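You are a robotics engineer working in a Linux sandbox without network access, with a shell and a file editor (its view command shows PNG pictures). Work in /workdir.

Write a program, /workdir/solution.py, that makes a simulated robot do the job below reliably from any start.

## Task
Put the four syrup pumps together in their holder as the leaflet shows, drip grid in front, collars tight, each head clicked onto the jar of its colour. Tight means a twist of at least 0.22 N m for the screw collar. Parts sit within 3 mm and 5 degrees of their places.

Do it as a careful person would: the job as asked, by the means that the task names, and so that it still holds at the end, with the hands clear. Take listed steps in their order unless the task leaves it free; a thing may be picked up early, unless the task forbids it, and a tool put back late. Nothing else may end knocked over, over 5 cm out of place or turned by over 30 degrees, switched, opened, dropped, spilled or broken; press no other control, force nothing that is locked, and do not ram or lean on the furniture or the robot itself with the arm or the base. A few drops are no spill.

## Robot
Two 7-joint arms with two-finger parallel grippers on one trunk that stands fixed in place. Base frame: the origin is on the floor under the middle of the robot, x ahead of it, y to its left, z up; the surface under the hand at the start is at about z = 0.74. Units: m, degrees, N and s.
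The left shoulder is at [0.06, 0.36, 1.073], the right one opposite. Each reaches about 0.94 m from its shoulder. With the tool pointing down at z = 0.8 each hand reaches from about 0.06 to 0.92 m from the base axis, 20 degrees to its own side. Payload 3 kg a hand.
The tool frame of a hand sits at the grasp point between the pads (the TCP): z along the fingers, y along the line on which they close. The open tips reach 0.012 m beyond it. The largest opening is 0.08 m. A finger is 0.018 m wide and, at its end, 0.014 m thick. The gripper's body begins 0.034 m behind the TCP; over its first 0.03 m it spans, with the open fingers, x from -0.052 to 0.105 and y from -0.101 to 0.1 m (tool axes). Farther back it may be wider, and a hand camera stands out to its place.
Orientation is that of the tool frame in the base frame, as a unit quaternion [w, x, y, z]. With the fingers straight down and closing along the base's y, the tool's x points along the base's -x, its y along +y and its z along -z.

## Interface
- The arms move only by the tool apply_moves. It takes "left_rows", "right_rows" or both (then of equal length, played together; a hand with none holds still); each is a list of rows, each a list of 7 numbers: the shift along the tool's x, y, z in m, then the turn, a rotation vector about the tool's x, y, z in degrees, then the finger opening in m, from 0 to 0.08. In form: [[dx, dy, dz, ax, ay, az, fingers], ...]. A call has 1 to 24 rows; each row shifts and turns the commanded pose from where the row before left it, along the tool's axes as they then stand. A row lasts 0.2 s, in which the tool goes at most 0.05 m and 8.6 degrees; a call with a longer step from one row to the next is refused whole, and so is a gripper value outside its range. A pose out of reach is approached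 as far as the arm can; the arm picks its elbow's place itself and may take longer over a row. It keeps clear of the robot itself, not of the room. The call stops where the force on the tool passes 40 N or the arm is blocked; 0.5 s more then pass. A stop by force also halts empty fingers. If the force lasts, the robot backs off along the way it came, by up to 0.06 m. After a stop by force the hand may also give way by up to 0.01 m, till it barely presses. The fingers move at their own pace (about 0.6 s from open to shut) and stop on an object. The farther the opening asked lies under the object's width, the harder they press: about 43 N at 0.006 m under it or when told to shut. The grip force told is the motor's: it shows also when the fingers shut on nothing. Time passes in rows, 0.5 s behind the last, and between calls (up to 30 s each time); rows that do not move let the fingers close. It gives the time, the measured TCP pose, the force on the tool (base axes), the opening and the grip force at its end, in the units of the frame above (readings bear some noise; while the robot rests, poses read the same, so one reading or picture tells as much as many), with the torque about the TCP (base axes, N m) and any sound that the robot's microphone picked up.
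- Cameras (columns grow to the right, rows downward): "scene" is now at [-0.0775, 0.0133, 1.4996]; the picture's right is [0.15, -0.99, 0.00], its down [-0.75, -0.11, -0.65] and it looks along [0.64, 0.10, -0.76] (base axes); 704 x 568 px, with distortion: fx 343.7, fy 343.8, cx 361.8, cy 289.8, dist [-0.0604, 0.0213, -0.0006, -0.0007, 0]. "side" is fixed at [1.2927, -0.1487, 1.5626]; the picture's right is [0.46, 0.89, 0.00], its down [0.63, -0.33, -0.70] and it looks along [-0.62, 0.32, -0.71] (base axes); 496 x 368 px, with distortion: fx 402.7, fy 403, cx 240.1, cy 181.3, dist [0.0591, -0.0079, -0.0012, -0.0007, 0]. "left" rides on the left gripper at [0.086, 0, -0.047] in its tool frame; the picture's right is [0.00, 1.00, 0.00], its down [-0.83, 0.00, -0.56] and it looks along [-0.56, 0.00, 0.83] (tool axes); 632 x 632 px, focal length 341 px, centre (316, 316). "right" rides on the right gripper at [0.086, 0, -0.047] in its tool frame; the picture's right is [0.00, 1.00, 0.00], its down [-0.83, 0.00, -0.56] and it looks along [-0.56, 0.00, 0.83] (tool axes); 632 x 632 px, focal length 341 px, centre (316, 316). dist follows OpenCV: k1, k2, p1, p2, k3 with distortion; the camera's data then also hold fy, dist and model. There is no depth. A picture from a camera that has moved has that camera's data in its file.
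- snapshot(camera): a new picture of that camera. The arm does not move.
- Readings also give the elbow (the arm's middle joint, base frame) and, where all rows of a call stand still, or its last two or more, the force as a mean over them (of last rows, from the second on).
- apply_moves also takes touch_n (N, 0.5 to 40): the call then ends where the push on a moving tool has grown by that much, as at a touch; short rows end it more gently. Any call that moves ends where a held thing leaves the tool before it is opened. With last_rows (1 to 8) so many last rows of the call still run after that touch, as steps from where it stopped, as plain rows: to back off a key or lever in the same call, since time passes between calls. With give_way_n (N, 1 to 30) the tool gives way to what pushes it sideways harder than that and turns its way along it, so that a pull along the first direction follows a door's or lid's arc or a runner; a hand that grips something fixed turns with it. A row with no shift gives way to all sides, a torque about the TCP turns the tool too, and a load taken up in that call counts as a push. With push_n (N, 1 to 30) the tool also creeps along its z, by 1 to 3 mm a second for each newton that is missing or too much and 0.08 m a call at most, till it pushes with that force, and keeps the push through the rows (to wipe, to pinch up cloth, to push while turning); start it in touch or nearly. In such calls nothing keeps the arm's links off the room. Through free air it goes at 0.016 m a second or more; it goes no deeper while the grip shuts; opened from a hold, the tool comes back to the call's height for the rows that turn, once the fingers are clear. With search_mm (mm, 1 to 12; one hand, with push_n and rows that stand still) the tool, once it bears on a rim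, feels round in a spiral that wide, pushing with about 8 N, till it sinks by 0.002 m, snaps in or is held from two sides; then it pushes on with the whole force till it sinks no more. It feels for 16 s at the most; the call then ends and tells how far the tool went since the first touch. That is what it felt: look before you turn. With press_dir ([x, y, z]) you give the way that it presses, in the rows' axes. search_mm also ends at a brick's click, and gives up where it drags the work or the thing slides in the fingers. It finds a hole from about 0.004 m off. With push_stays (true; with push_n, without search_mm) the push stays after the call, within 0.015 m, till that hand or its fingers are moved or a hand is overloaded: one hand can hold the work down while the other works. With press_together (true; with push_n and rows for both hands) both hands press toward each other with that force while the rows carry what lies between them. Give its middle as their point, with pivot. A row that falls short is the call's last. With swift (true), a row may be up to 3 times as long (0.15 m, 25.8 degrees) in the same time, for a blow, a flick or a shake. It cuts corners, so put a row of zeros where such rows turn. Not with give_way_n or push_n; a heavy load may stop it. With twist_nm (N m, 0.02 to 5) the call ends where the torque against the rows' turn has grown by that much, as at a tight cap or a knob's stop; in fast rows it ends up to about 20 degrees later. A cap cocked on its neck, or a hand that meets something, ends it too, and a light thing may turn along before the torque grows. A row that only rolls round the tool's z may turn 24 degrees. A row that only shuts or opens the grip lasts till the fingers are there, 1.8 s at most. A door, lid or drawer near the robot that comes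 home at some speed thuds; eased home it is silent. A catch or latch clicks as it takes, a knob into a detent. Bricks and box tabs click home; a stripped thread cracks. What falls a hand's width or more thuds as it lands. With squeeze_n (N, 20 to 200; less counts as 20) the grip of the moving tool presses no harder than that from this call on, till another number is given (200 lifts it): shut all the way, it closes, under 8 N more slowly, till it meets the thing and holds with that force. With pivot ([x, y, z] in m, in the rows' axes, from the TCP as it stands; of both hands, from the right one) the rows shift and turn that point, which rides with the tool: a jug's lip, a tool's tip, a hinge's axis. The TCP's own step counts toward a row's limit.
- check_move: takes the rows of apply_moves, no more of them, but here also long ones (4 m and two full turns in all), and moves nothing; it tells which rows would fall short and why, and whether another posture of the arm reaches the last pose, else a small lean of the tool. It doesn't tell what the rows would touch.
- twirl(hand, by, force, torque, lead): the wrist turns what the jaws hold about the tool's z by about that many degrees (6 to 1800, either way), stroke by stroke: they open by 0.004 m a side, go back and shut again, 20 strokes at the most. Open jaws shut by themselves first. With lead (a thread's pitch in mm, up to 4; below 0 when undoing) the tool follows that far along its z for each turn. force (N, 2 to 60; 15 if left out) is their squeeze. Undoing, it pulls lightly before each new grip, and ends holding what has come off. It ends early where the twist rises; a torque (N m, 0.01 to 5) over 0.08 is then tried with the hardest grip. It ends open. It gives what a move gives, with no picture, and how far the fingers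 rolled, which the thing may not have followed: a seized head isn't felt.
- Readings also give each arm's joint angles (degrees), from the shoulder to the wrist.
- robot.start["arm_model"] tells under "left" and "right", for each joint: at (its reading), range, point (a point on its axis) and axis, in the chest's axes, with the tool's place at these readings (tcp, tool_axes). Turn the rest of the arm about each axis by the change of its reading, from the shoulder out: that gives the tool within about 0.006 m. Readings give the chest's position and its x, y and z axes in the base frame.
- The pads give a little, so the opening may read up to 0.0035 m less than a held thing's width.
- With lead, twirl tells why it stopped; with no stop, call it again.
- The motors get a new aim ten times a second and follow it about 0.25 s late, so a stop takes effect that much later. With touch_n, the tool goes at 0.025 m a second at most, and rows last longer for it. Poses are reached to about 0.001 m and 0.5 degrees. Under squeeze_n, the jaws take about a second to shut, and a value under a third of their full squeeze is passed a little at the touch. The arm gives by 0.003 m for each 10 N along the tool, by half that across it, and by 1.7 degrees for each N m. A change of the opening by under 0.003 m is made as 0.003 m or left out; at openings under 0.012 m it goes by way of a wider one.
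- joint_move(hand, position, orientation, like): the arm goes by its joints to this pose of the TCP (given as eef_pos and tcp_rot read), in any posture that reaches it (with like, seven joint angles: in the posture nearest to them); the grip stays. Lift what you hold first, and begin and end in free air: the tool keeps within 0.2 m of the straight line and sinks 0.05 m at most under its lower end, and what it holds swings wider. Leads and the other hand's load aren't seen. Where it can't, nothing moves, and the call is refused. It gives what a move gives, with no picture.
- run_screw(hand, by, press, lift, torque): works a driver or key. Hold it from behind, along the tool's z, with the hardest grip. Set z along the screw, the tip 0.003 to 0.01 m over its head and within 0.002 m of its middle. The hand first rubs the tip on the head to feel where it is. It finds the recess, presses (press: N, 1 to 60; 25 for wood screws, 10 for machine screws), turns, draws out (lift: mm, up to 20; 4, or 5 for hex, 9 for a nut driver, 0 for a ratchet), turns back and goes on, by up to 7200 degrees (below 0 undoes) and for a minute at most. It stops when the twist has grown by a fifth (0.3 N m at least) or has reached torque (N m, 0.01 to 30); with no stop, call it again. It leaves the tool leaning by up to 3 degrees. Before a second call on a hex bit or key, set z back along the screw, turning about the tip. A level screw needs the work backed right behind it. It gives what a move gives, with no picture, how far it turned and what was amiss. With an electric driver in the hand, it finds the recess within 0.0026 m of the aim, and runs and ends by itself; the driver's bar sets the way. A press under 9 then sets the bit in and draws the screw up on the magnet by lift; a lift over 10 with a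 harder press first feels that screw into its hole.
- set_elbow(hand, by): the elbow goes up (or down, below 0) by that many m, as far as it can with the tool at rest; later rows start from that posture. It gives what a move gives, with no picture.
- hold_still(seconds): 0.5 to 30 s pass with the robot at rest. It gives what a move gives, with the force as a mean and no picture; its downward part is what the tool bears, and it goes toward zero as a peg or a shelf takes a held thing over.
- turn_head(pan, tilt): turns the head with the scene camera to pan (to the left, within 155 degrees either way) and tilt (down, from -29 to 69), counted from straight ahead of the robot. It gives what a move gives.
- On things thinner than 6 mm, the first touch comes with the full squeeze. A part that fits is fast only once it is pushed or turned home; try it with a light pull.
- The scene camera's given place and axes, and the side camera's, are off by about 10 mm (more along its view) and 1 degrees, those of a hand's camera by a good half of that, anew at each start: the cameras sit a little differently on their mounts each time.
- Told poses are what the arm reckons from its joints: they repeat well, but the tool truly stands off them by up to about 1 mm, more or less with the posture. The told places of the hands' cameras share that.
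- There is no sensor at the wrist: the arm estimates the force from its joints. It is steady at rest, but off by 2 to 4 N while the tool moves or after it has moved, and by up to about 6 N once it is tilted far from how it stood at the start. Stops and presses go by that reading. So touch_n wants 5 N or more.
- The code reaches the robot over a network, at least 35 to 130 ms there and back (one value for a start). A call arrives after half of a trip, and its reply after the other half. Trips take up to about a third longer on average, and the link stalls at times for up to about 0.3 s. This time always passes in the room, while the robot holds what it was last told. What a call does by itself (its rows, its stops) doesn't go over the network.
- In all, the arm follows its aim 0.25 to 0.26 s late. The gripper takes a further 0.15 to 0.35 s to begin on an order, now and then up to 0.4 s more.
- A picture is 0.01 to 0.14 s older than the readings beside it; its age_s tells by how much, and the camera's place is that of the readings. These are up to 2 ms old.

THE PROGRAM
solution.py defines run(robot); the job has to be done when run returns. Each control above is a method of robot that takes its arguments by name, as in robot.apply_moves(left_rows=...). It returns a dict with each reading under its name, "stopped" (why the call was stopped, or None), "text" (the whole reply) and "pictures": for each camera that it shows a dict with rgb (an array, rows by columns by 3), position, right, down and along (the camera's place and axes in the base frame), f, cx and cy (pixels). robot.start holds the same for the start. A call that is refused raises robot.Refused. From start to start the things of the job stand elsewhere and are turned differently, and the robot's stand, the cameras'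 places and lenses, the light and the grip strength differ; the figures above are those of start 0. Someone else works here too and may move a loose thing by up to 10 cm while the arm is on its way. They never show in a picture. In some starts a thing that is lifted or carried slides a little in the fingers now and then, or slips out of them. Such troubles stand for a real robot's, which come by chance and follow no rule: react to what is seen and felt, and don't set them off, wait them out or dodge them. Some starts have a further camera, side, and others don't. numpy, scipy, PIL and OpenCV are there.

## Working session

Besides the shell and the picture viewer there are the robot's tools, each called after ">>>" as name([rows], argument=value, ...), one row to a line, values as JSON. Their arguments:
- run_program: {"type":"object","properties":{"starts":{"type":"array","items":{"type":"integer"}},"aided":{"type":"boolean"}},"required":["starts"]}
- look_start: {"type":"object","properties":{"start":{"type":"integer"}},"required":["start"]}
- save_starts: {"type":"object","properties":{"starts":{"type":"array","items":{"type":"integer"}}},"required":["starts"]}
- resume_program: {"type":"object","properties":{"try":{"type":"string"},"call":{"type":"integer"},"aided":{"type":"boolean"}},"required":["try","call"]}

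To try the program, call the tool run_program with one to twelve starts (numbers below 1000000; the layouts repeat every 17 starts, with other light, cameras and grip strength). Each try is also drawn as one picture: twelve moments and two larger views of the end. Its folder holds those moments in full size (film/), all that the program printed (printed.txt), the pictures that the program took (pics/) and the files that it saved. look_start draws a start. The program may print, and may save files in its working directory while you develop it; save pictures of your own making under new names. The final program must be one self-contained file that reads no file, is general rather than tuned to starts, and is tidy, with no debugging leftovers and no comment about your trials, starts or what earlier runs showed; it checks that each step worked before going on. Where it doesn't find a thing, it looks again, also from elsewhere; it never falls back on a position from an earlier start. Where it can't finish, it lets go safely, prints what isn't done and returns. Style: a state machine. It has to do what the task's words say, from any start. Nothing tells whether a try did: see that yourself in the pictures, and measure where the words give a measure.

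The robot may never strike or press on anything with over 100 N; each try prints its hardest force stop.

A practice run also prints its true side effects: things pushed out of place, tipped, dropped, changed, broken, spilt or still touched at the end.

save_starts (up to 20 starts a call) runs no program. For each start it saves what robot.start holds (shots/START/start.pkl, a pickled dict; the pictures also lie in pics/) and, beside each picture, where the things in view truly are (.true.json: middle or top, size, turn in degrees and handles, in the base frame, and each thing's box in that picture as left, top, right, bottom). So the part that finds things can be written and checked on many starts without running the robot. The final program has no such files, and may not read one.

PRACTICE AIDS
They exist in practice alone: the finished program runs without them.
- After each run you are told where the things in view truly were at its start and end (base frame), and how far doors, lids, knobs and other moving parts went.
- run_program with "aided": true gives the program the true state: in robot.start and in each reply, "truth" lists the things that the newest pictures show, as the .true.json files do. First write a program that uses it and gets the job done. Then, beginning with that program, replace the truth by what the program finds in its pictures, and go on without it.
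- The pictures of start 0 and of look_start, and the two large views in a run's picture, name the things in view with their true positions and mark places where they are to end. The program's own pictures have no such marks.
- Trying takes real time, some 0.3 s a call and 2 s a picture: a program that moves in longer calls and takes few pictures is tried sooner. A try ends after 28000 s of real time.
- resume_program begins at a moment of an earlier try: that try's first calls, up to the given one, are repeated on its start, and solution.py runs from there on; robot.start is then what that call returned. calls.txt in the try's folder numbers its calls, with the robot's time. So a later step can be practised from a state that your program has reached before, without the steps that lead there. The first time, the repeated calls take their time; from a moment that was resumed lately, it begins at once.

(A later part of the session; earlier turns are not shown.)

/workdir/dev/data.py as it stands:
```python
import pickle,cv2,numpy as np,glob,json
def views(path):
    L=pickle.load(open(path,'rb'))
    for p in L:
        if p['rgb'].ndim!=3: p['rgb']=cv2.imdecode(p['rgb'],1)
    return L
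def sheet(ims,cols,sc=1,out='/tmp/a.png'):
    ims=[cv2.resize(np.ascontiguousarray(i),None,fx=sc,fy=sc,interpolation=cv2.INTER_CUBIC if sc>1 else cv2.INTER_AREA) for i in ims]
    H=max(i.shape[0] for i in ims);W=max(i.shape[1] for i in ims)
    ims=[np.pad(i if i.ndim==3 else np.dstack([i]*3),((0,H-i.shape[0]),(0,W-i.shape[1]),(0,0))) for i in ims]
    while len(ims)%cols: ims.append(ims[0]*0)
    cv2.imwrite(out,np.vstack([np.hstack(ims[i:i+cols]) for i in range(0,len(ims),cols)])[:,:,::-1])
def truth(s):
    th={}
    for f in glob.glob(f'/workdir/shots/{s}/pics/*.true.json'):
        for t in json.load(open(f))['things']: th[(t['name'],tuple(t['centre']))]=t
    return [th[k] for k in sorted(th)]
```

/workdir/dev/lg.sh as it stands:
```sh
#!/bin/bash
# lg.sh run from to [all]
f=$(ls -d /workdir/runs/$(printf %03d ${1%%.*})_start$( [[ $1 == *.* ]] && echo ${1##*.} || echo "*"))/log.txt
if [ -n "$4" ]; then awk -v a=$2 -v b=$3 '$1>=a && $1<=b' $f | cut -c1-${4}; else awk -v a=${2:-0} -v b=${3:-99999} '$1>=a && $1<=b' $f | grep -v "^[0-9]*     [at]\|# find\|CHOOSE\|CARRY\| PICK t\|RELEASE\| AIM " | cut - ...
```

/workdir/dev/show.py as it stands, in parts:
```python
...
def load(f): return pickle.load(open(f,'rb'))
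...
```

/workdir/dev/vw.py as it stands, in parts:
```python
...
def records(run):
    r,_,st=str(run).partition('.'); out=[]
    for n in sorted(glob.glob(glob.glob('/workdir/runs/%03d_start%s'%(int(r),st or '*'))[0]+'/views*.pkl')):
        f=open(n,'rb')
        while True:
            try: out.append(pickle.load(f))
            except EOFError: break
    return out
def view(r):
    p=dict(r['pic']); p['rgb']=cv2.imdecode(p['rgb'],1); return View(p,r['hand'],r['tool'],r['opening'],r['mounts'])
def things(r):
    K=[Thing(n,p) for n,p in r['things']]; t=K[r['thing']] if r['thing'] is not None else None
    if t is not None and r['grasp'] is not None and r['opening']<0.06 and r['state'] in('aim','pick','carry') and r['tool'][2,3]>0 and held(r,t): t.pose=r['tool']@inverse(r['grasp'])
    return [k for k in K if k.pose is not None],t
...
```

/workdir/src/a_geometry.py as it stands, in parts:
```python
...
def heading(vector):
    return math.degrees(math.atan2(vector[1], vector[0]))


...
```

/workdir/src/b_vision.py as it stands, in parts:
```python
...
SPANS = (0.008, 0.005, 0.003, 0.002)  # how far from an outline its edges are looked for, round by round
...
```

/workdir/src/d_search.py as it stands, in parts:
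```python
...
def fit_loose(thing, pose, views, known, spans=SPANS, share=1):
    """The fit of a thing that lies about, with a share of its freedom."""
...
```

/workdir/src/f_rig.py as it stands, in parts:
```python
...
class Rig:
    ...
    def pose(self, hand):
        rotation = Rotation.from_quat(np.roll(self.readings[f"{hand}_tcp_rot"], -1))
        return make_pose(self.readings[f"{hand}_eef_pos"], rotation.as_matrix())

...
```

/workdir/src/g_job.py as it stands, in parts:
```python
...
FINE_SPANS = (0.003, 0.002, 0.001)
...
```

```bash
cd /workdir/src; cat b_vision.py; sed -n 1,400p d_search.py
```

```text
# ---------------------------------------------------------------- pictures

HUES = {"red": (358, 14, 0.42), "yellow": (46, 13, 0.68), "green": (132, 28, 0.33), "purple": (268, 26, 0.33),
        "blue": (219, 17, 0.5)}  # middle and half width of the hue, least saturation
LABELS = ("unseen", "other", "wood", "black", "white", *HUES)


def ramp(values, middle, width):
    return np.clip((values - middle) / width + 0.5, 0, 1)


def likeness(hsv, colour):
    """How well pixels agree with a colour, from 0 to 1."""
    hue, saturation, value = np.moveaxis(hsv, -1, 0)
    if colour in HUES:
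        middle, width, least = HUES[colour]
        return (ramp(-abs((hue - middle + 180) % 360 - 180), -width, 8) * ramp(saturation, least, 0.14)
                * ramp(value, 0.1, 0.06))
    if colour == "wood":
        return ramp(-abs(hue - 30), -14, 6) * ramp(-abs(saturation - 0.47), -0.22, 0.08) * ramp(value, 0.13, 0.06)
    neutral = ramp(-saturation * value / (value + 0.08), -0.24, 0.12)
    return neutral * {"black": ramp(-value, -0.27, 0.14), "white": ramp(value, 0.33, 0.16), "metal": 1.0}[colour]


class View:
    """One picture of a hand camera."""

    def __init__(self, picture, hand, tool, opening, mounts):
        self.rgb = cv2.GaussianBlur(picture["rgb"], (0, 0), 0.6)
        self.hand, self.tool, self.opening, self.mounts = hand, tool, opening, mounts
        axes = np.array([picture["right"], picture["down"], picture["along"]]).T
        self.told = make_pose(picture["position"], Rotation.from_matrix(axes).as_matrix())
        self.focal, self.centre = picture["f"], np.array([picture["cx"], picture["cy"]]) - 0.5
        self.update()

    def update(self):
        """Takes up the calibration and masks out the hand itself."""
        self.pose = self.told @ self.mounts.get(self.hand, np.eye(4))
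        border = 5 if self.hand in self.mounts else 35
        self.free = np.ones(self.rgb.shape[:2], np.uint8)
        for low, high in finger_boxes(self.opening) + HAND_BOXES[:1]:
            self.paint(self.free, apply(self.tool, list(itertools.product(*zip(low, high)))), 0)
        self.free = cv2.erode(self.free, np.ones((2 * border + 1, 2 * border + 1), np.uint8))

    def project(self, points):
        local = (points - self.pose[:3, 3]) @ self.pose[:3, :3]
        depth = np.maximum(local[..., 2], 1e-3)
        return local[..., :2] / depth[..., None] * self.focal + self.centre, depth

    def paint(self, image, points, value):
        pixels, depth = self.project(points)
        if (depth > 0.01).sum() > 2:
            cv2.fillConvexPoly(image, cv2.convexHull(pixels[depth > 0.01].round().astype(np.int32)), value)

    def read(self, image, points):
        """The image's values where the points appear; 0 outside the picture."""
        pixels, depth = self.project(points)
        column, row = np.moveaxis(np.rint(pixels).astype(np.int32), -1, 0)
        inside = (depth > 0.02) & (column >= 0) & (column < image.shape[1]) & (row >= 0) & (row < image.shape[0])
        return image[row * inside, column * inside] * inside

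    def flatten(self, image, corner, size):
        """The image's values on a level grid of cells that begins at the corner."""
        lens = np.array([[self.focal, 0, self.centre[0]], [0, self.focal, self.centre[1]], [0, 0, 1]])
        mapping = lens @ self.pose[:3, :3].T @ np.c_[CELL * Y, CELL * X, corner - self.pose[:3, 3]]
        ahead = mapping[2, 0] * np.arange(size[1]) + mapping[2, 1] * np.arange(size[0])[:, None] + mapping[2, 2] > 0.02
        return cv2.warpPerspective(image, mapping, size[::-1], flags=cv2.INTER_NEAREST | cv2.WARP_INVERSE_MAP) * ahead

    def labels(self, known):
        """Each pixel's place in LABELS.  White on the leaflet or a jar tells nothing, and on the
        holder only what is lighter than its grey counts as white."""
        hsv = cv2.cvtColor(self.rgb.astype(np.float32) / 255, cv2.COLOR_RGB2HSV)
        scores = [np.full(hsv.shape[:2], 0.45, np.float32)] + [likeness(hsv, colour) for colour in LABELS[2:]]
        labels = (np.argmax(scores, axis=0) + 1).astype(np.uint8) * self.free
        white = labels == LABELS.index("white")
        for thing in known:
            if thing.kind in ("leaflet", "jar", "holder"):
                covered = np.zeros_like(labels)
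                self.paint(covered, apply(thing.pose, thing.shape.cloud), 1)
                covered = white & (covered > 0)
                if thing.kind != "holder":
                    labels[covered] = LABELS.index("unseen")
                elif covered.any():
                    grey = np.median(hsv[covered, 2])
                    labels[covered & (hsv[..., 2] < 1.15 * grey)] = LABELS.index("other" if grey < 0.65 else "unseen")
        return labels


# ---------------------------------------------------------------- outlines

SPANS = (0.008, 0.005, 0.003, 0.002)  # how far from an outline its edges are looked for, round by round


def outline(view, thing, pose, others):
    """The points of a thing's outline that the view should show: place, direction and colour."""
    eye = apply(inverse(pose), view.pose[:3, 3])
    edges, colours = [np.zeros((0, 4, 3))], []
    for solid in thing.shape.solids:
        if solid.colour:
            facing = np.einsum("nkj,nj->nk", solid.edges[:, 2:], eye - solid.edges[:, 0]) > 0
            edge = solid.edges[facing[:, 0] != facing[:, 1]]
            edge = edge[view.read(view.free, apply(pose, edge[:, 0])) > 0]
            beside = edge[:, 0] + 0.001 * unit(edge[:, 2] + edge[:, 3])
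            for other in thing.shape.solids:
                if other is not solid and other.colour and len(edge):
                    clear = other.entry(eye, beside) > (1 if solid.marking else 1000)
                    edge, beside = edge[clear], beside[clear]
            edges.append(edge)
            colours += [solid.colour] * len(edge)
    edge, colours = np.vstack(edges), np.array(colours)
    points = apply(pose, edge[:, 0])
    outward = unit(np.cross(edge[:, 1], edge[:, 0] - eye))
    outward *= np.sign(np.sum(outward * (edge[:, 2] + edge[:, 3]), axis=1))[:, None]
    shown = ~hidden(view, points, others)
    return points[shown], outward[shown] @ pose[:3, :3].T, colours[shown]


def hidden(view, points, things):
    """Which points lie behind one of the things."""
    behind, eye = np.zeros(len(points), bool), view.pose[:3, 3]
    rays = unit(points - eye)
    for thing in things:
        near = np.linalg.norm(np.cross(rays, thing.middle - eye), axis=1) < thing.shape.radius
        if near.any():
            local = inverse(thing.pose)
            start, ends = apply(local, eye), apply(local, points[near])
            reach = 1 - 0.004 / np.linalg.norm(ends - start, axis=1)
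            behind[near] |= np.any([solid.entry(start, ends) < reach for solid in thing.shape.solids], axis=0)
    return behind


def bare_share(view, thing, others):
    """The share of a thing's place in a view that shows the bare table instead."""
    points = apply(thing.pose, thing.shape.scatter(0.002, 1))
    points = points[(view.read(view.free, points) > 0) & ~hidden(view, points, others)]
    return np.sum(view.read(view.labels([]), points) == LABELS.index("wood")) / (len(points) + 10)


def find_edges(view, points, outward, colours, span):
    """Looks across the outline for the edge of its colour, up to span away.  Gives how far out it
    lies, in m, how clear it is, from 0 to 1, and the size of a pixel there."""
    pixels = view.project(points)[0]
    across = unit((outward @ view.pose[:3, :3])[:, :2])
    pixel = 0.001 / np.maximum(np.sum((view.project(points + 0.001 * outward)[0] - pixels) * across, axis=1), 0.05)
    reach = np.clip(span / pixel, 2.5, 45)
    steps = np.arange(-math.ceil(reach.max()) - 3, math.ceil(reach.max()) + 4)
    where = (pixels[:, None] + steps[:, None] * across[:, None]).astype(np.float32)
    rgb = cv2.remap(view.rgb, where, None, cv2.INTER_LINEAR, borderMode=cv2.BORDER_REPLICATE).astype(np.float32) / 255
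    free = cv2.remap(view.free, where, None, cv2.INTER_NEAREST)
    hsv = cv2.cvtColor(rgb, cv2.COLOR_RGB2HSV)
    like = np.zeros(free.shape)
    for colour in set(colours):
        like[colours == colour] = likeness(hsv[colours == colour], colour)
    slope = np.linalg.norm(rgb[:, 2:] - rgb[:, :-2], axis=2)
    before, here, after = slope[:, 1:-3], slope[:, 2:-2], slope[:, 3:-1]
    inside = np.maximum(like[:, :-6], like[:, 1:-5])
    outside = np.minimum(like[:, 5:-1], like[:, 6:])
    clarity = here / (here + 0.04) * inside * (1 - 0.5 * outside) * free[:, 3:-3] * (here >= np.maximum(before, after))
    far = abs(steps[3:-3]) / reach[:, None]
    best = np.arange(len(points)), (clarity * (1 - 0.3 * far ** 2) * (far <= 1)).argmax(1)
    between = 0.5 * (after - before)[best] / np.maximum((2 * here - before - after)[best], 1e-4)
    return (steps[3:-3][best[1]] + between.clip(-0.5, 0.5)) * pixel, (clarity * (far <= 1))[best], pixel


@dataclass
class Fit:
    pose: np.ndarray
    quality: float  # the share of the outline in view that is really there
    count: int  # the points of the outline in view


def fit_outline(thing, pose, views, others, freedom, spans=SPANS, frame=None):
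    """Moves a pose till the thing's outline lies on the edges in the views.  freedom says how
    far it may go along and about the axes of frame (the base's, at the thing), in m and degrees."""
    frame = make_pose(apply(pose, thing.shape.middle)) if frame is None else frame
    scale = np.r_[freedom[:3], np.radians(freedom[3:])]
    start, change = inverse(frame) @ pose, np.zeros(6)
    for span in spans:
        pose = frame @ twist(change * scale) @ start
        rows = []
        for view in views:
            points, outward, colours = outline(view, thing, pose, others)
            if len(points):
                lever = np.cross(points - apply(frame, change[:3] * scale[:3]), outward)
                rates = np.c_[outward @ frame[:3, :3], lever @ frame[:3, :3]] * scale
                rows.append(np.c_[rates, np.transpose(find_edges(view, points, outward, colours, span))])
        if not rows:
            return Fit(pose, 0.0, 0)
        rates, (offset, clarity, pixel) = np.vstack(rows)[:, :6], np.vstack(rows)[:, 6:].T
        noise, step = np.hypot(0.0004, 0.7 * pixel), np.zeros(6)
        for width in (span / 2, span / 4, span / 8, 0, 0):
            miss = offset - rates @ step
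            weight = 0.1 * clarity / noise ** 2 / (1 + (miss / np.maximum(noise, width)) ** 2)
            step = np.linalg.solve((rates.T * weight) @ rates + np.eye(6), (rates.T * weight) @ offset - change)
        change += step
    found = (abs(offset - rates @ step) < 1.8 * noise) * ramp(clarity, 0.25, 0.3)
    return Fit(frame @ twist(change * scale) @ start, float(found.mean()), len(found))


# ---------------------------------------------------------------- finding things

CELL = 0.004
FIXTURES = ("holder", "leaflet", "stand")
LEAST_QUALITY = {"holder": 0.35, "leaflet": 0.35, "stand": 0.4, "grid": 0.45, "jar": 0.36, "body": 0.52, "collar": 0.52,
                 "head": 0.45}
LYING = make_pose((0, 0, 0.0133)) @ turn(Y, 83)  # a pump body rests on its tube's tip and its flange
ON_SIDE = {"jar": [shift(z=JAR_HALF) @ turn(Y, 90)], "grid": [shift(z=0.025) @ turn(Y, 90)],
           "collar": [shift(z=0.022) @ turn(Y, 90)],
           "head": [shift(z=0.016) @ turn(X, side * 90) @ turn(Z, -side * 11) for side in (-1, 1)]}
ON_TOP = {kind: [shift(z=top) @ turn(X, 180)]
          for kind, top in (("jar", JAR_TOP), ("collar", COLLAR_TOP), ("head", HEAD_TOP))}
ANCHORS = {"holder": (0.036, POCKETS["red"], BLOCK_TOP), "leaflet": (-0.003, 0, 0.008), "stand": (0, 0, 0.09),
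           "grid": (0, 0, 0.01), "jar": (0, 0, 0.074), "body": (0, 0, 0), "collar": (0, 0, 0.01),
           "head": (0, 0, 0.014)}  # a point of each kind that is sure to show its colour


def probes(thing):
    """Points of a thing, by colour, that should show that colour, and points round it that should not."""
    if thing.kind == "holder":
        return {colour: (np.array([(0.036, y + dy, BLOCK_TOP) for dy in np.arange(-0.026, 0.027, 0.0065)]),
                         np.array([(0.036 + dx, y + dy, BLOCK_TOP) for dx, dy in
                                   ((0, -0.035), (0, 0.035), (0.012, -0.02), (0.012, 0), (0.012, 0.02))]))
                for colour, y in POCKETS.items()}
    if thing.kind == "leaflet":
        def rim(inset):
            along = [(y, inset) for y in np.arange(-0.2, 0.21, 0.02)]
            along += [(side * (0.21 - inset), up) for side in (-1, 1) for up in np.arange(0.01, 0.16, 0.015)]
            return np.array([(-0.5 * up if up > 0 else -up, y, max(0.003 + 0.866 * up, 0.002)) for y, up in along])
        return {"white": (rim(0.006), rim(-0.01))}
    return {thing.shape.solids[0].colour: (thing.shape.scatter(0.0015, 1), thing.shape.scatter(-0.012, -0.005))}


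def rests(kind, tumbled):
    """The ways in which a kind of thing may lie on the table, at every heading."""
    ways = ON_SIDE.get(kind, []) + ON_TOP.get(kind, []) if tumbled else [np.eye(4)]
    step = {"holder": 2, "grid": 3, "leaflet": 3, "stand": 5}.get(kind, 10)
    return [turn(Z, yaw) @ way for way in ways for yaw in range(0, 360, step)
            if yaw < {"collar": 1, "jar": 90, "stand": 90, "grid": 180}.get(kind, 360) or 1 < lean(way) < 179]


def attitudes(kind):
    """Every way in which a kind of thing may be turned."""
    if kind == "grid":
        return [turn(Z, yaw) @ turn(X, tilt) @ turn(Y, roll)
                for yaw in range(0, 180, 4) for tilt in range(-16, 17, 4) for roll in (-30, 0, 30)]
    step = 8 if kind == "body" else 22
    rolls = {"jar": range(0, 90, step), "head": range(0, 360, step)}.get(kind, [0])
    return [turn(Z, yaw) @ turn(Y, tilt) @ turn(Z, roll) for tilt in range(0, 181, step) for roll in rolls
            for yaw in np.arange(0, 360, step / max(math.sin(math.radians(tilt)), 0.01))]


class Volume:
    """Cells of the space over the table, with the number of views that see each colour there."""

    def __init__(self, views, low, high, known):
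        self.corner = np.array([*low, TABLE_Z + CELL / 2])
        self.size = tuple(np.ceil((np.array([*high, TABLE_Z + 0.18]) - self.corner) / CELL).astype(int))
        counts = np.zeros((len(LABELS), *self.size), np.uint8)
        for view in views:
            labels = view.labels(known)
            for level in range(self.size[2]):
                seen = view.flatten(labels, self.corner + level * CELL * Z, self.size[:2])
                counts[..., level] += seen == np.arange(len(LABELS))[:, None, None]
        self.counts = dict(zip(LABELS, counts))
        self.seen = len(views) - self.counts["unseen"]
        self.filled = np.zeros(self.size, bool)  # by known things
        self.taken = self.seen < 2  # where not to look: in known things, off the table and out of sight
        for thing in known:
            self.take(thing)

    def take(self, thing):
        """Marks the cells that a thing fills."""
        corners = (apply(thing.pose, thing.shape.corners) - self.corner) / CELL
        low, high = (np.clip(end, 0, self.size).astype(int) for end in (corners.min(0) - 1, corners.max(0) + 2))
        cells = np.indices(high - low).reshape(3, -1).T + low
        inside = thing.shape.depth(apply(inverse(thing.pose), self.corner + CELL * cells)) > -0.002
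        self.filled[tuple(cells[inside].T)] = self.taken[tuple(cells[inside].T)] = True

    def table_outline(self):
        """The edge of the largest stretch of wood, as a polygon."""
        wood = ndimage.binary_opening(self.counts["wood"][..., 0] > 0.6 * self.seen[..., 0], iterations=4)
        stretches = ndimage.label(wood)[0]
        cells = np.argwhere(stretches == np.bincount(stretches[wood], minlength=1).argmax())
        return cv2.convexHull((self.corner[:2] + CELL * cells).astype(np.float32))

    def keep_within(self, polygon):
        """Leaves out what lies beyond the rectangle round a polygon."""
        inside, corners = np.zeros(self.size[:2], np.uint8), cv2.boxPoints(cv2.minAreaRect(polygon))
        cv2.fillConvexPoly(inside, np.rint((corners - self.corner[:2]) / CELL).astype(np.int32)[:, ::-1].copy(), 1)
        self.taken[~ndimage.binary_erosion(inside, iterations=6, border_value=1)] = True

    def share(self, colour, labelled):
        """Wood behind a cell proves it empty.  Anything else may only have stood in the way, most
        of all a coloured thing in front of a low cell."""
        own, wood = self.counts[colour].astype(np.float32), self.counts["wood"]
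        rest = self.seen - own - wood - np.float32(0.8 * labelled) * self.counts["white"]
        rest[..., :10] -= np.float32(0.8) * sum(self.counts[other][..., :10] for other in HUES if other != colour)
        return (255 * own / (own + np.float32(1.5) * wood + 0.5 * rest + 0.4) * ~self.taken).astype(np.uint8)

    def anchors(self, thing, share, height):
        """The cells that show a thing's colour best; with no height given, those that stand out
        most from their surroundings and are near something to lie on."""
        strength = ndimage.uniform_filter(share, 2 if thing.kind in ("holder", "leaflet") else 3).astype(np.float32)
        if height is None:
            around, room = (ndimage.uniform_filter(grid.astype(np.float32), (25, 25, 1))
                            for grid in (share, ~self.taken))
            ground = np.maximum.accumulate(self.filled * np.arange(self.size[2], dtype=np.int8), axis=2)
            above = CELL * (np.arange(self.size[2], dtype=np.int8) - ndimage.maximum_filter(ground, (9, 9, 1)))
            strength -= around / (room + 0.01) + 900 * np.maximum(above.astype(np.float32) - 0.03, 0)
            strength *= strength > 0.85 * ndimage.maximum_filter(strength, 5)
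        else:
            strength *= np.arange(self.size[2]) == int(height / CELL)
        cells = np.argwhere(strength > 50)
        return cells[np.argsort(strength[tuple(cells.T)])[-(4000 if height is None else 8000):]]

    def search(self, thing, ways, resting):
        """The different poses at which the cells agree with a thing, the best first."""
        marks = probes(thing)
        shares = {colour: self.share(colour, thing.kind == "jar") for colour in marks}
        colour, anchor = next(iter(marks)), np.array(ANCHORS[thing.kind])
        turns = np.array(ways)[:, :3, :3].transpose(0, 2, 1)
        groups = [(key, sign, np.rint((points - anchor) @ turns / CELL).astype(int))
                  for key in marks for sign, points in zip((1, -1), marks[key])]
        border = np.max([abs(offsets).max((0, 1)) for _, _, offsets in groups], axis=0)
        padded = {key: np.pad(share, np.c_[border, border]) for key, share in shares.items()}
        strides, found = np.array(padded[colour].strides), []
        heights = np.array([round(apply(way, anchor)[2], 4) * resting for way in ways])
        for height in set(heights):
            cells = self.anchors(thing, shares[colour], height if resting else None)
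            index, numbers = (cells + border) @ strides, np.flatnonzero(heights == height)
            scores = np.array([sum(sign * padded[key].ravel()[index[:, None] + offsets[number] @ strides].mean(1)
                                   for key, sign, offsets in groups) for number in numbers]) / (255 * len(marks))
            for cell, score, number in zip(cells, scores.max(0), numbers[scores.argmax(0)]):
                place, rotation = self.corner + CELL * cell, ways[number][:3, :3]
                place[2] = TABLE_Z + height if resting else place[2]
                found.append((score, make_pose(place - rotation @ anchor, rotation)))
        places, spacing = np.zeros((0, 6)), 0.025 if thing.kind in ("body", "collar") else 0.012
        for score, pose in sorted(found, key=lambda entry: -entry[0]):
            place = np.r_[pose[:3, 3], 0.02 * (thing.kind == "body") * pose[:3, 2]]
            if score > 0.12 and (np.linalg.norm(places - place, axis=1) > spacing).all():
                places = np.vstack([places, place])
                yield pose


def freedom(thing, pose):
    """How a fit may move a thing: only over the table where it stands on it, else in every way."""
    if thing.kind != "body" and not 3 < lean(pose) < 177 and abs(thing.shape.height(pose)) < 0.002:
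        return 0.01, 0.01, 0, 0, 0, 10 * (thing.kind != "collar")
    return 0.01, 0.01, 0.01, 10, 10, 10


def upended(pose, views, known):
    """Whether a collar lies the other way round.  Its top is evenly grey, its open end dark within a thin rim."""
    ring, votes = np.array([turn(Z, yaw)[:3, 0] for yaw in range(0, 360, 15)]), 0
    for view in views:
        eye = apply(inverse(pose), view.pose[:3, 3])
        rings = [apply(pose, radius * ring + (eye[2] > 0) * COLLAR_TOP * Z) for radius in (0.0135, 0.0195)]
        shown = np.all([(view.read(view.free, points) > 0) & ~hidden(view, points, known) for points in rings], axis=0)
        if shown.sum() > 8 and abs(unit(eye)[2]) > 0.4:
            inner, outer = (view.read(view.rgb[..., 1], points[shown]) + 2.0 for points in rings)
            votes += eye[2] / (eye @ eye) * (min(np.median(abs(np.log(inner / outer))), 1.1) - 0.55)
    return votes > 0


def fit_loose(thing, pose, views, known, spans=SPANS, share=1):
    """The fit of a thing that lies about, with a share of its freedom."""
    fit = fit_outline(thing, pose, views, known, share * np.array(freedom(thing, pose)), spans)
    if thing.kind == "collar" and fit.quality > 0.3 and upended(fit.pose, views, known):
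        pose = fit.pose @ ON_TOP["collar"][0]
        fit = fit_outline(thing, pose, views, known, share * np.array(freedom(thing, pose)), spans)
    return fit


def any_way_round(fitter, thing, pose, *rest):
    """A fitter's fit.  A head of which only the round part fits is tried with its spout turned every way."""
    fit = fitter(thing, pose, *rest)
    if thing.kind == "head" and 0.15 < fit.quality < 0.7:
        other = max((fitter(thing, pose @ turn(Z, yaw), *rest) for yaw in range(10, 360, 10)), key=quality_of)
        return other if other.quality > fit.quality + 0.15 else fit
    return fit


def look_alikes(thing):
    """Changes of a thing's pose that leave much of its outline where it is."""
    if thing.kind == "body":
        return ([shift(z=along) @ turn(X, flip) for along in np.arange(-0.05, 0.051, 0.01) for flip in (0, 180)]
                + [shift(z=end) @ turn(axis, 5) @ shift(z=-end) for end in (-0.07, 0.05) for axis in (X, Y, -X, -Y)])
    if thing.kind == "jar":
        cubes = (JAR_HALF, JAR_SHOULDER - JAR_HALF)
        return ([turn(Z, yaw) for yaw in range(0, 90, 15)] + [shift(z=JAR_SHOULDER) @ turn(X, 180)]
                + [shift(z=a) @ turn(axis, 90) @ shift(z=-b) for a in cubes for b in cubes for axis in (X, Y, -X, -Y)])
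    if thing.kind == "head":
        return [turn(Z, yaw) for yaw in range(0, 360, 12)] + ON_TOP["head"]
    return [np.eye(4)]


def refine(thing, pose, views, known):
    """The best fit at a rough pose or at a pose that looks like it."""
    def merit(fit):
        return fit.quality * (1 if supported(Thing(thing.name, fit.pose), known) else 0.5)

    best = fit_loose(thing, pose, views, known, (0.02, 0.012) * (thing.kind in ("leaflet", "grid", "jar")) + SPANS)
    for _ in range(4):
        misleading = thing.kind == "head" or thing.kind == "jar" and lean(best.pose) > 10
        if not (misleading or best.quality > 0.2 and merit(best) < 0.75):
            break
        rough = max((fit_loose(thing, best.pose @ change, views, known, SPANS[1:2])
                     for change in look_alikes(thing)), key=merit)
        fit = fit_loose(thing, rough.pose, views, known, SPANS[1:])
        best, gain = max(best, fit, key=merit), merit(fit) - merit(best)
        if gain < 0.02:
            break
    return best


def quality_of(fit):
    return fit.quality


def overlap(a, b):
    """How deep two things would lie in each other."""
    if np.linalg.norm(a.middle - b.middle) > a.shape.radius + b.shape.radius:
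        return -math.inf
    return max(two.shape.depth(apply(inverse(two.pose) @ one.pose, np.r_[one.shape.cloud, [one.shape.middle]])).max()
               for one, two in ((a, b), (b, a)))


def supported(thing, others):
    """Whether a thing lies on the table or touches one of the others, and is not sunk into table or holder."""
    lowest = thing.shape.height(thing.pose)
    return (lowest > -0.005 and all(overlap(thing, other) < 0.005 for other in others if other.kind == "holder")
            and (lowest < 0.005 or any(overlap(thing, other) > -0.005 for other in others)))


def sure(thing, fit):
    """Whether a fit is so good that no other is worth looking for."""
    return fit.quality > (0.48 if thing.kind == "jar" else 0.7)


def find(volume, name, wanted, views, known):
    """The poses of up to so many things of a name.  It looks for them upright, then tumbled,
    then lying anyhow, and trusts each of these less than the one before."""
    thing, fits, found, good = Thing(name), [], [], []
    searches = [(rests(thing.kind, False), True), (rests(thing.kind, True), True), (attitudes(thing.kind), False)]
    searches = searches[:1] if thing.kind in FIXTURES else searches[2:] if thing.kind == "body" else searches

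    def apart(pose, others):
        return all(overlap(Thing(name, pose), Thing(name, other.pose)) < 0.003 for other in others)

    for doubt, (ways, resting) in enumerate(searches):
        guesses = (pose for pose in volume.search(thing, ways, resting) if apart(pose, good))
        for pose in itertools.islice(guesses, 6 * wanted):
            fit = refine(thing, pose, views, known)
            if supported(Thing(name, fit.pose), known):
                fits.append(replace(fit, quality=fit.quality * min(1, fit.count / 150) - 0.05 * doubt))
            found = []
            for fit in sorted(fits, key=quality_of, reverse=True):
                found += [fit] * (len(found) < wanted and apart(fit.pose, found))
            good = [fit for fit in found if fit.quality > 0.75]
            if len(good) == wanted:
                break
        if len(found) == wanted and sure(thing, found[-1]):
            break
    return [fit for fit in found if fit.quality > LEAST_QUALITY[thing.kind]]
```

```bash
cd /workdir/dev; ./lg.sh 39.44 98 112 200 | grep "#" | head; python - <<'E'
from vw import *
R=records('39.44')
print([r['call'] for r in R][:40])
E
cat ../runs/039_start44/printed.txt | tail -5; ls ../runs/039_start44
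```

```text
[4, 5, 8, 9, 12, 13, 16, 17, 20, 21, 24, 25, 28, 29, 32, 33, 36, 37, 41, 42, 45, 46, 49, 50, 53, 54, 57, 58, 61, 62, 65, 66, 69, 70, 73, 74, 79, 82, 87, 93]
Not done: grid not fitted, red jar not fitted, yellow jar not fitted, green jar not fitted, purple jar not fitted, body not fitted, body not fitted, body not fitted, body not fitted, collar not fitted, collar not fitted, collar not fitted, collar not fitted, red head not fitted, yellow head not fitted, green head not fitted, purple head not fitted
calls 442 t 1917 real 3003 cpu 1471
calls.txt
film
film.png
log.txt
pics
printed.txt
solution.py
states.pkl
views.pkl
```

```bash
cd /workdir/runs/039_start44; ls -la . | head -20; ls pics | wc -l; ls pics | sed -n 70,110p | tr '\n' ' '; df -h /workdir | tail -1
```

```text
total 24028
drwxr-xr-x   4 agent agent     4096 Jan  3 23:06 .
drwxr-xr-x 108 agent agent     4096 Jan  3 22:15 ..
-rw-r--r--   1 agent agent    10053 Jan  1  1970 calls.txt
drwxr-xr-x   2 agent agent     4096 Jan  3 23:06 film
-rw-r--r--   1 agent agent  1190001 Jan  1  1970 film.png
-rw-r--r--   1 agent agent    23394 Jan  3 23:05 log.txt
drwxr-xr-x   2 agent agent    12288 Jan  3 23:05 pics
-rw-r--r--   1 agent agent      386 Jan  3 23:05 printed.txt
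-rw-r--r--   1 agent agent   116677 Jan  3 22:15 solution.py
-rw-r--r--   1 agent agent  1097301 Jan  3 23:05 states.pkl
-rw-r--r--   1 agent agent 22119686 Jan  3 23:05 views.pkl
294
076_left.png 077_right.json 077_right.png 081_left.json 081_left.png 082_right.json 082_right.png 085_left.json 085_left.png 086_right.json 086_right.png 092_left.json 092_left.png 096_left.json 096_left.png 101_left.json 101_left.png 108_left.json 108_left.png 114_left.json 114_left.png 118_left.json 118_left.png 122_left.json 122_left.png 125_left.json 125_left.png 130_left.json 130_left.png 134_left.json 134_left.png 137_left.json 137_left.png 142_left.json 142_left.png 146_left.json 146_left.png 149_left.json 149_left.png 154_left.json 154_left.png /dev/vda        252G  4.1G   78G   5% /
```

```bash
cd /workdir/dev; python vw.py 39.44 101 104 107 && echo ok
```

```text
ok
```

View /tmp/a.png

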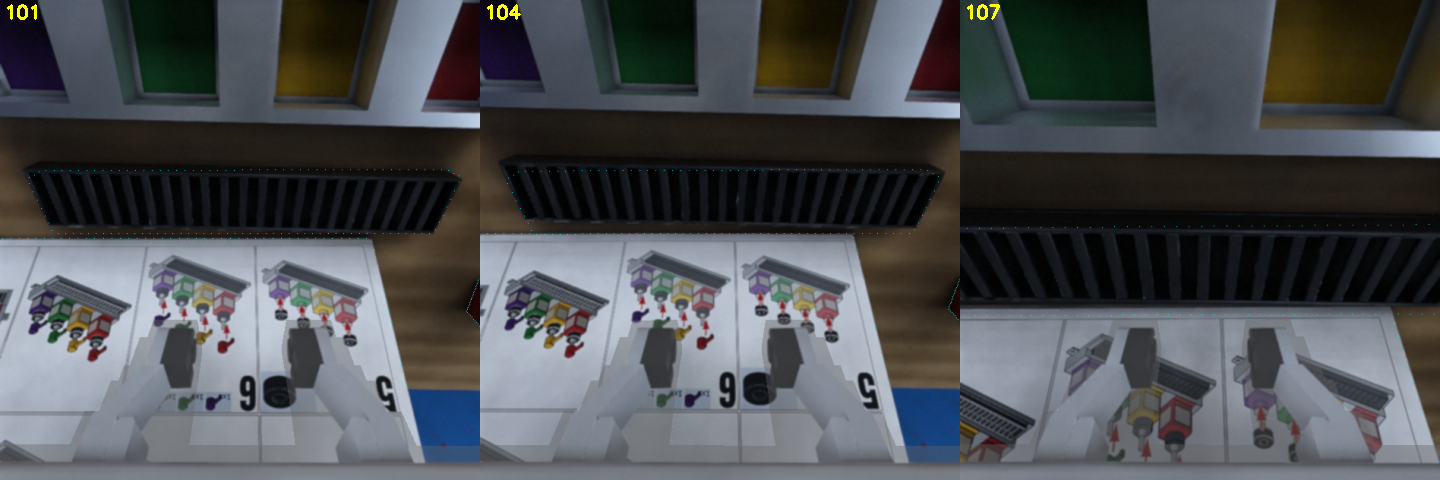

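```bash
cd /workdir/dev; cat off.py | head -40; python - <<'E'
from vw import *
R={r['call']:r for r in records('39.44')}
for c in (101,104,107,111):
    r=R[c]; v=view(r); K,t=things(r); O=[k for k in K if k is not t]
    print(c,t.pose[:3,3],heading(t.pose[:,0]))
    for sp,sh in ((SPANS,1/3),(FINE_SPANS,1/3),(SPANS[1:],1/3),((0.003,),0)):
        f=fit_loose(t,t.pose,[v],O,sp,sh); print('  ',sp,round(f.quality,2),f.count,f.pose[:3,3],round(heading(f.pose[:,0]),1))
E
grep -i grid ../runs/039_start44/printed.txt | head -3 | cut -c1-100; python - <<'E'
import json,glob
for f in glob.glob('/workdir/shots/10/pics/*.true.json')[:1]:
    d=json.load(open(f)); d=d if isinstance(d,list) else d.get('things',d)
    for t in d:
        if 'grid' in str(t.get('name')): print(t)
E
```

```text
import sys,glob,pickle,time,json,importlib,os
sys.path.insert(0,'/workdir/dev')
import numpy as np, cv2
from data import views as rawviews, sheet, truth
src=''.join(open(f).read() for f in sorted(glob.glob('/workdir/src/?_*.py')))
open('/workdir/dev/sol.py','w').write(src)
from sol import *
import sol
def qpose(st,h): return make_pose(st[h+'_eef_pos'],Rotation.from_quat(st[h+'_tcp_rot'],scalar_first=True).as_matrix())
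def loadviews(s,cal=True):
    L=rawviews(f'/workdir/ds/s{s}.pkl'); mounts={}
    V=[View(p,p['hand'],qpose(p['state'],p['hand']),p['state'][p['hand']+'_opening'],mounts) for p in L]
    if cal:
        if os.path.exists(f'/workdir/ds/m{s}.pkl'): mounts.update(pickle.load(open(f'/workdir/ds/m{s}.pkl','rb')))
        else:
            c,r=pickle.load(open(f'/workdir/ds/c{s}.pkl','rb'))
            for i in (0,1): mounts[V[i].hand]=inverse(V[i].told)@make_pose(c[i],r[i])
        for v in V: v.update()
    return V,mounts
COL={'straw':'red','pinea':'yellow','mint ':'green','grape':'purple'}
def truthings(T):
    out=[]
    for t in T:
        n=t['name']; c=np.array(t['centre']); yaw=t['yaw']
        if 'jar' in n: out.append(Thing(COL[n[:5]]+' jar',make_pose(c-[0,0,.052])@turn(Z,yaw)))
        elif 'head' in n: out.append(Thing(n.split()[0]+' head',make_pose(c-[0,0,.014])@turn(Z,yaw-90)@shift(-.022)))
        elif 'collar' in n: out.append(Thing('collar',make_pose(c-[0,0,.009])))
        elif 'grid' in n: out.append(Thing('grid',make_pose(c-[0,0,.01])@turn(Z,yaw-90)))
        elif 'body' in n: out.append(Thing('body',make_pose(c)@turn(Z,yaw-90)@turn(Y,t['tilt'])@shift(z=.008)))
    return out
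def overlay(v,things,sc=1,crop=None,others=None):
    im=cv2.resize(v.rgb,None,fx=sc,fy=sc,interpolation=cv2.INTER_CUBIC); 
    m=cv2.resize(v.free,None,fx=sc,fy=sc,interpolation=cv2.INTER_NEAREST); im[m==0]=im[m==0]*0.6+40
    for t in things:
        if t.pose is None: continue
        p,o,c=outline(v,t,t.pose,[u for u in (others or things) if u is not t and u.pose is not None])
        for uv in (v.project(p)[0]+0.5)*sc-0.5: im[int(np.clip(round(uv[1]),0,im.shape[0]-1)),int(np.clip(round(uv[0]),0,im.shape[1]-1))]=(0,255,255)
    if crop is not None:
        c=np.clip((v.project(np.array(crop[0]))[0]*sc).astype(int),crop[1],632*sc-crop[1]); im=im[c[1]-crop[1]:c[1]+crop[1],c[0]-crop[1]:c[0]+crop[1]]
    return im
101 [0.75834328 0.14864206 0.74      ] 1.4979123945810415
   (0.008, 0.005, 0.003, 0.002) 0.65 118 [0.76397381 0.14863429 0.74      ] 1.5
   (0.003, 0.002, 0.001) 0.4 118 [0.75892972 0.1484122  0.74      ] 1.7
   (0.005, 0.003, 0.002) 0.49 118 [0.76194749 0.14862311 0.74      ] 2.7
   (0.003,) 0.37 118 [0.75834328 0.14864206 0.74      ] 1.5
104 [0.76395794 0.14864025 0.74      ] 1.509949675148446
   (0.008, 0.005, 0.003, 0.002) 0.61 118 [0.76417638 0.14876669 0.74      ] 1.4
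   (0.003, 0.002, 0.001) 0.62 118 [0.76419632 0.14869449 0.74      ] 1.4
   (0.005, 0.003, 0.002) 0.63 118 [0.76417564 0.14879032 0.74      ] 1.4
   (0.003,) 0.63 118 [0.76395794 0.14864025 0.74      ] 1.5
107 [0.76418227 0.14875844 0.74      ] 1.3597175609591348
   (0.008, 0.005, 0.003, 0.002) 0.65 79 [0.75811103 0.1486034  0.74      ] 1.5
   (0.003, 0.002, 0.001) 0.43 82 [0.76632291 0.14875861 0.74      ] -0.0
   (0.005, 0.003, 0.002) 0.65 79 [0.75811797 0.14860407 0.74      ] 1.5
   (0.003,) 0.13 80 [0.76418227 0.14875844 0.74      ] 1.4
111 [0.75808207 0.14860263 0.74      ] 1.473120669795633
   (0.008, 0.005, 0.003, 0.002) 0.67 118 [0.76382633 0.14876834 0.74      ] 1.3
   (0.003, 0.002, 0.001) 0.39 118 [0.75862759 0.14855076 0.74      ] 1.5
   (0.005, 0.003, 0.002) 0.46 118 [0.76152838 0.14869135 0.74      ] 2.6
   (0.003,) 0.37 118 [0.75808207 0.14860263 0.74      ] 1.5
Not done: grid not fitted, red jar not fitted, yellow jar not fitted, green jar not fitted, purple j
{'name': 'drip grid', 'centre': [0.755, 0.15, 0.75], 'size': [0.33, 0.05, 0.02], 'yaw': -90.0, 'tilt': 0, 'foot_top_z': [0.74, 0.76], 'box': [173, 107, 255, 188]}
```

```bash
cd /workdir/dev; ./lg.sh 39.49 | cut -c1-150 | head -70; grep -n "stopped" ../runs/039_start49/log.txt | grep -v "force on the tool changed" | cut -c1-220 | head
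```

```text
0 SURVEY t0
37   plan PICK right body [ 0.814 -0.524  0.758] lean5 c0.3 [ 2.  0. -1.] skew0 None c0.9 cpu1
58 FIT t102 right body
63   plan PICK right body [ 0.864 -0.384  0.766] lean30 c3.5 [ 6.  1. 62.] skew17 None c4.1 cpu26
80 FIT t164 right body
85   plan PICK left grid [0.801 0.004 0.765] lean11 c2.1 [ 0.  0. 25.] skew0 tray c3.0 cpu2
104 FIT t204 left grid
111   plan SETTLE left grid [0.634 0.001 0.776] lean0 c0.0 cpu0
111 SETTLE t214 left grid
113     set_e l 0  [0.6343, 0.0004, 0.89] [-2.3, 0.3, -1.4] 0.0397 [15, 36, 19, 97, -14, 50, -139]
147 !!! TROUBLE the grid does not go down into its tray
147 RECOVER t327 left grid
149 SURVEY t332
188   plan SETTLE left grid [0.634 0.001 0.776] lean0 c0.0 cpu0
188 SETTLE t374 left grid
190     joint r 0  [0.5785, -0.5603, 1.1318] [0.4, -0.9, -1.0] 0.0797 [-44, -1, 22, 111, 0, 70, -21]
225 !!! TROUBLE the grid does not go down into its tray
225 RECOVER t490 left grid
227 SURVEY t495
265   plan SETTLE right grid [0.634 0.001 0.776] lean0 c0.0 cpu0
265 SETTLE t534 right grid
268     joint r 0  [0.5804, -0.5606, 1.1312] [-0.2, -0.5, -1.4] 0.0797 [-60, 0, 39, 110, 0, 70, -21]
270     set_e r 0  [0.633, 0.0021, 0.8919] [-0.8, 0.1, -0.1] 0.0397 [15, 36, 20, 97, -15, 50, 41]
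298   plan PICK left red jar [0.811 0.273 0.82 ] lean0 c0.0 [ 0.  0. 80.] skew0 red c0.1 cpu1
305   # watch purple jar q0.26 n58 [0. 0. 0.] [0. 0. 0.] 
316 FIT t665 left red jar
326 FIT t679 left red jar
334   plan PICK left yellow jar [0.723 0.264 0.82 ] lean0 c0.0 [ 0.  0. 80.] skew0 yellow c0.1 cpu1
336     set_e l 0  [0.7235, 0.264, 0.89] [-2.6, -0.1, -2.4] 0.0698 [-8, 35, 18, 99, -13, 49, -85]
352 FIT t720 left yellow jar
360   plan PICK left purple jar [0.725 0.351 0.821] lean10 c0.4 [ 0.  0. 81.] skew0 purple c0.7 cpu1
362     set_e l 0  [0.725, 0.3504, 0.8922] [-4.1, -1.7, -1.1] 0.0701 [-19, 30, 20, 109, -18, 33, -170]
378 FIT t762 left purple jar
386   plan PICK left green jar [0.893 0.373 0.821] lean10 c0.7 [ 0.  0. 81.] skew0 green c1.3 cpu1
404 FIT t806 left green jar
412   plan PICK right body [ 0.486 -0.232  0.76 ] lean23 c0.2 [ 0.  0. 51.] skew0 purple c1.4 cpu2
414     joint l 0  [0.5799, 0.5596, 1.1302] [-1.9, 0.6, -2.9] 0.08 [3, -1, -24, 110, 0, 70, -21]
431   # aim purple jar q1.00 n10 [-0.  -0.3  0. ] [0. 0. 0.] 
431 FIT t857 right body
438   plan PICK left body [ 0.504 -0.077  0.759] lean23 c0.1 [ 0.  0. 51.] skew0 red c1.4 cpu1
456   # aim red jar q0.00 n0 [0. 0. 0.] [0. 0. 0.] 
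456 FIT t907 left body
463   plan PICK right body [ 0.556 -0.387  0.76 ] lean22 c0.8 [ 0.  0. 51.] skew0 green c2.2 cpu1
481   # aim green jar q1.00 n11 [-0.  -0.7  0. ] [0. 0. 0.] 
481 FIT t955 right body
488   plan PICK right body [ 0.401 -0.492  0.761] lean8 c0.3 [ 0.  0. 51.] skew0 yellow c4.4 cpu0
502 !!! TROUBLE the hand was stopped: stopped in row 5 (right hand): the held thing left the tool; the commanded pose is now the m
502 RECOVER t994 right body
504 SURVEY t998
506     joint r 0  [0.5806, -0.56, 1.1302] [0.3, -0.9, -1.5] 0.025 [3, 0, -24, 110, 0, 70, -21]
543   plan PICK right body [ 0.355 -0.447  0.76 ] lean7 c0.9 [ 0.  0. 51.] skew0 yellow c5.0 cpu0
554 !!! TROUBLE the hand was stopped: stopped in row 5 (right hand): the held thing left the tool; the commanded pose is now the m
554 RECOVER t1063 right body
556 SURVEY t1067
594   plan PICK right body [ 0.357 -0.452  0.76 ] lean8 c2.4 [ 0.  0. 51.] skew0 yellow c6.5 cpu0
596     joint l 0  [0.5813, 0.5601, 1.1289] [-2.2, -1.4, -0.4] 0.0795 [-52, 0, 31, 110, 0, 70, -21]
614   # aim yellow jar q0.00 n0 [0. 0. 0.] [0. 0. 0.] 
614 FIT t1144 right body
621   plan PICK left collar [ 0.566 -0.238  0.764] lean0 c0.0 [ 0.  0. 24.] skew0 green c0.7 cpu7
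626     set_e l 0  [0.5641, -0.2381, 0.8901] [-2.6, 0.5, -2.6] 0.0586 [38, 59, 21, 56, -19, 68, -153]
641   # aim body q0.99 n51 [ 0.6 -0.4  0. ] [0. 0. 0.] 
641 FIT t1205 left collar
647   plan TIGHTEN left collar [ 0.705 -0.043  0.865] lean0 c0.6 cpu0
647 TIGHTEN t1218 left collar
655   plan PICK right collar [ 0.75  -0.466  0.764] lean0 c0.0 [ 0.  0. 24.] skew0 purple c0.8 cpu4
672   # aim body q0.93 n50 [ 0.  -0.3  0. ] [0. 0. 0.] 
672 FIT t1345 right collar
678   plan TIGHTEN right collar [ 0.705 -0.134  0.865] lean0 c0.6 cpu0
678 TIGHTEN t1358 right collar
686   plan PICK right collar [ 0.614 -0.477  0.764] lean0 c0.0 [ 0.  0. 24.] skew0 yellow c0.9 cpu2
228:319     apply l 22 T30 [0.7138, 0.1408, 0.852] [0.0, -0.2, 0.3] 0.0558 [0, 43, 22, 91, -13, 51, 25] stopped in row 14 (left hand): the force on the tool passed its limit 
391:502     apply r 18  [0.4389, -0.4246, 0.8792] [1.3, -1.7, -0.6] 0.0 [10, 0, -17, 149, -14, 46, -22] heard: thud, thud stopped in row 5 (right hand): the held thing left the tool; the comma
392:502 !!! TROUBLE the hand was stopped: stopped in row 5 (right hand): the held thing left the tool; the commanded pose is now the measured one
409:554     apply r 5  [0.3561, -0.4477, 0.7891] [0.3, -0.7, -1.4] 0.0 [-5, 7, -12, 166, -8, 13, -15] stopped in row 5 (right hand): the held thing left the tool; the comma
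410:554 !!! TROUBLE the hand was stopped: stopped in row 5 (right hand): the held thing left the tool; the commanded pose is now the measured one
473:652     twirl l 0  [0.7056, -0.0435, 0.8615] [-4.1, 0.4, -2.8] 0.0651 [22, 54, 15, 68, -14, 59, -75] fingers rolled: 9.0 stopped: the twist at the wrist rose to the torque asked for
503:683     twirl r 0  [0.7044, -0.1355, 0.8602] [1.0, -1.1, -1.1] 0.0654 [8, 39, 13, 96, -10, 47, -44] fingers rolled: 12.0 stopped: the twist at the wrist rose to the torque asked for
535:716     twirl l 0  [0.7051, 0.0466, 0.8612] [-2.2, 0.0, -0.7] 0.0638 [12, 46, 17, 84, -15, 54, -68] fingers rolled: 2.0 stopped: the twist at the wrist rose to the torque asked for
567:749     twirl l 0  [0.7051, 0.1363, 0.8615] [-3.4, 0.0, -0.8] 0.0653 [3, 40, 19, 95, -16, 49, -76] fingers rolled: 2.0 stopped: the twist at the wrist rose to the torque asked for
```

```bash
cd /workdir/dev; ./lg.sh 39.46 | cut -c1-150 | head -30; tail -5 ../runs/039_start49/printed.txt | cut -c1-300
```

```text
0 SURVEY t0
37   plan PICK right body [ 0.903 -0.185  0.76 ] lean27 c2.6 [  7.  -0. -15.] skew9 None c3.9 cpu10
56 FIT t96 right body
61   plan SLIDE left grid [0.731 0.116 0.772] lean0 c1.6 cpu25
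61 SLIDE t105 left grid
63     joint r 0  [0.58, -0.5586, 1.1327] [-1.5, -0.2, -1.4] 0.032 [8, -1, -28, 110, -1, 70, -20]
75   plan PICK left grid [0.754 0.116 0.765] lean0 c0.1 [ 0.  0. 25.] skew0 tray c1.2 cpu2
93   # watch body q0.24 n140 [0. 0. 0.] [0. 0. 0.] 
93 FIT t189 left grid
100   plan SETTLE right grid [0.585 0.15  0.776] lean0 c0.0 cpu0
100 SETTLE t199 right grid
137 !!! TROUBLE the grid does not go down into its tray
137 RECOVER t317 right grid
139 SURVEY t321
178   plan SETTLE right grid [0.585 0.15  0.776] lean0 c0.0 cpu0
178 SETTLE t363 right grid
214 !!! TROUBLE the grid does not go down into its tray
214 RECOVER t479 right grid
216 SURVEY t484
254   plan SETTLE left grid [0.585 0.15  0.776] lean0 c0.0 cpu0
254 SETTLE t523 left grid
257     joint l 0  [0.5792, 0.5596, 1.1303] [-0.4, -1.9, -0.9] 0.0796 [-55, -1, 34, 110, 0, 70, -21]
260     set_e l 0  [0.5853, 0.1502, 0.8897] [1.4, 0.9, -1.0] 0.0396 [-10, 21, 32, 123, -18, 40, -146]
288   plan PICK left red jar [0.752 0.412 0.82 ] lean0 c0.0 [ 0.  0. 80.] skew0 red c0.1 cpu1
306 FIT t654 left red jar
314   plan PICK left yellow jar [0.675 0.41  0.82 ] lean0 c0.0 [ 0.  0. 80.] skew0 yellow c0.1 cpu1
317   # watch purple jar q0.00 n88 [ 0. -0.  0.] [0. 0. 0.] 
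317 !!! TROUBLE a purple jar nearby has moved
317 RECOVER t675 left yellow jar
319 SURVEY t678
settle: the grid does not go down into its tray
carry: the hand was stopped: stopped in row 5 (right hand): the held thing left the tool; the commanded pose is now the measured one
pick: the hand was stopped: stopped in row 5 (right hand): the held thing left the tool; the commanded pose is now the measured one
The four pumps stand finished in their holder.
calls 949 t 2061 real 2290 cpu 115
```

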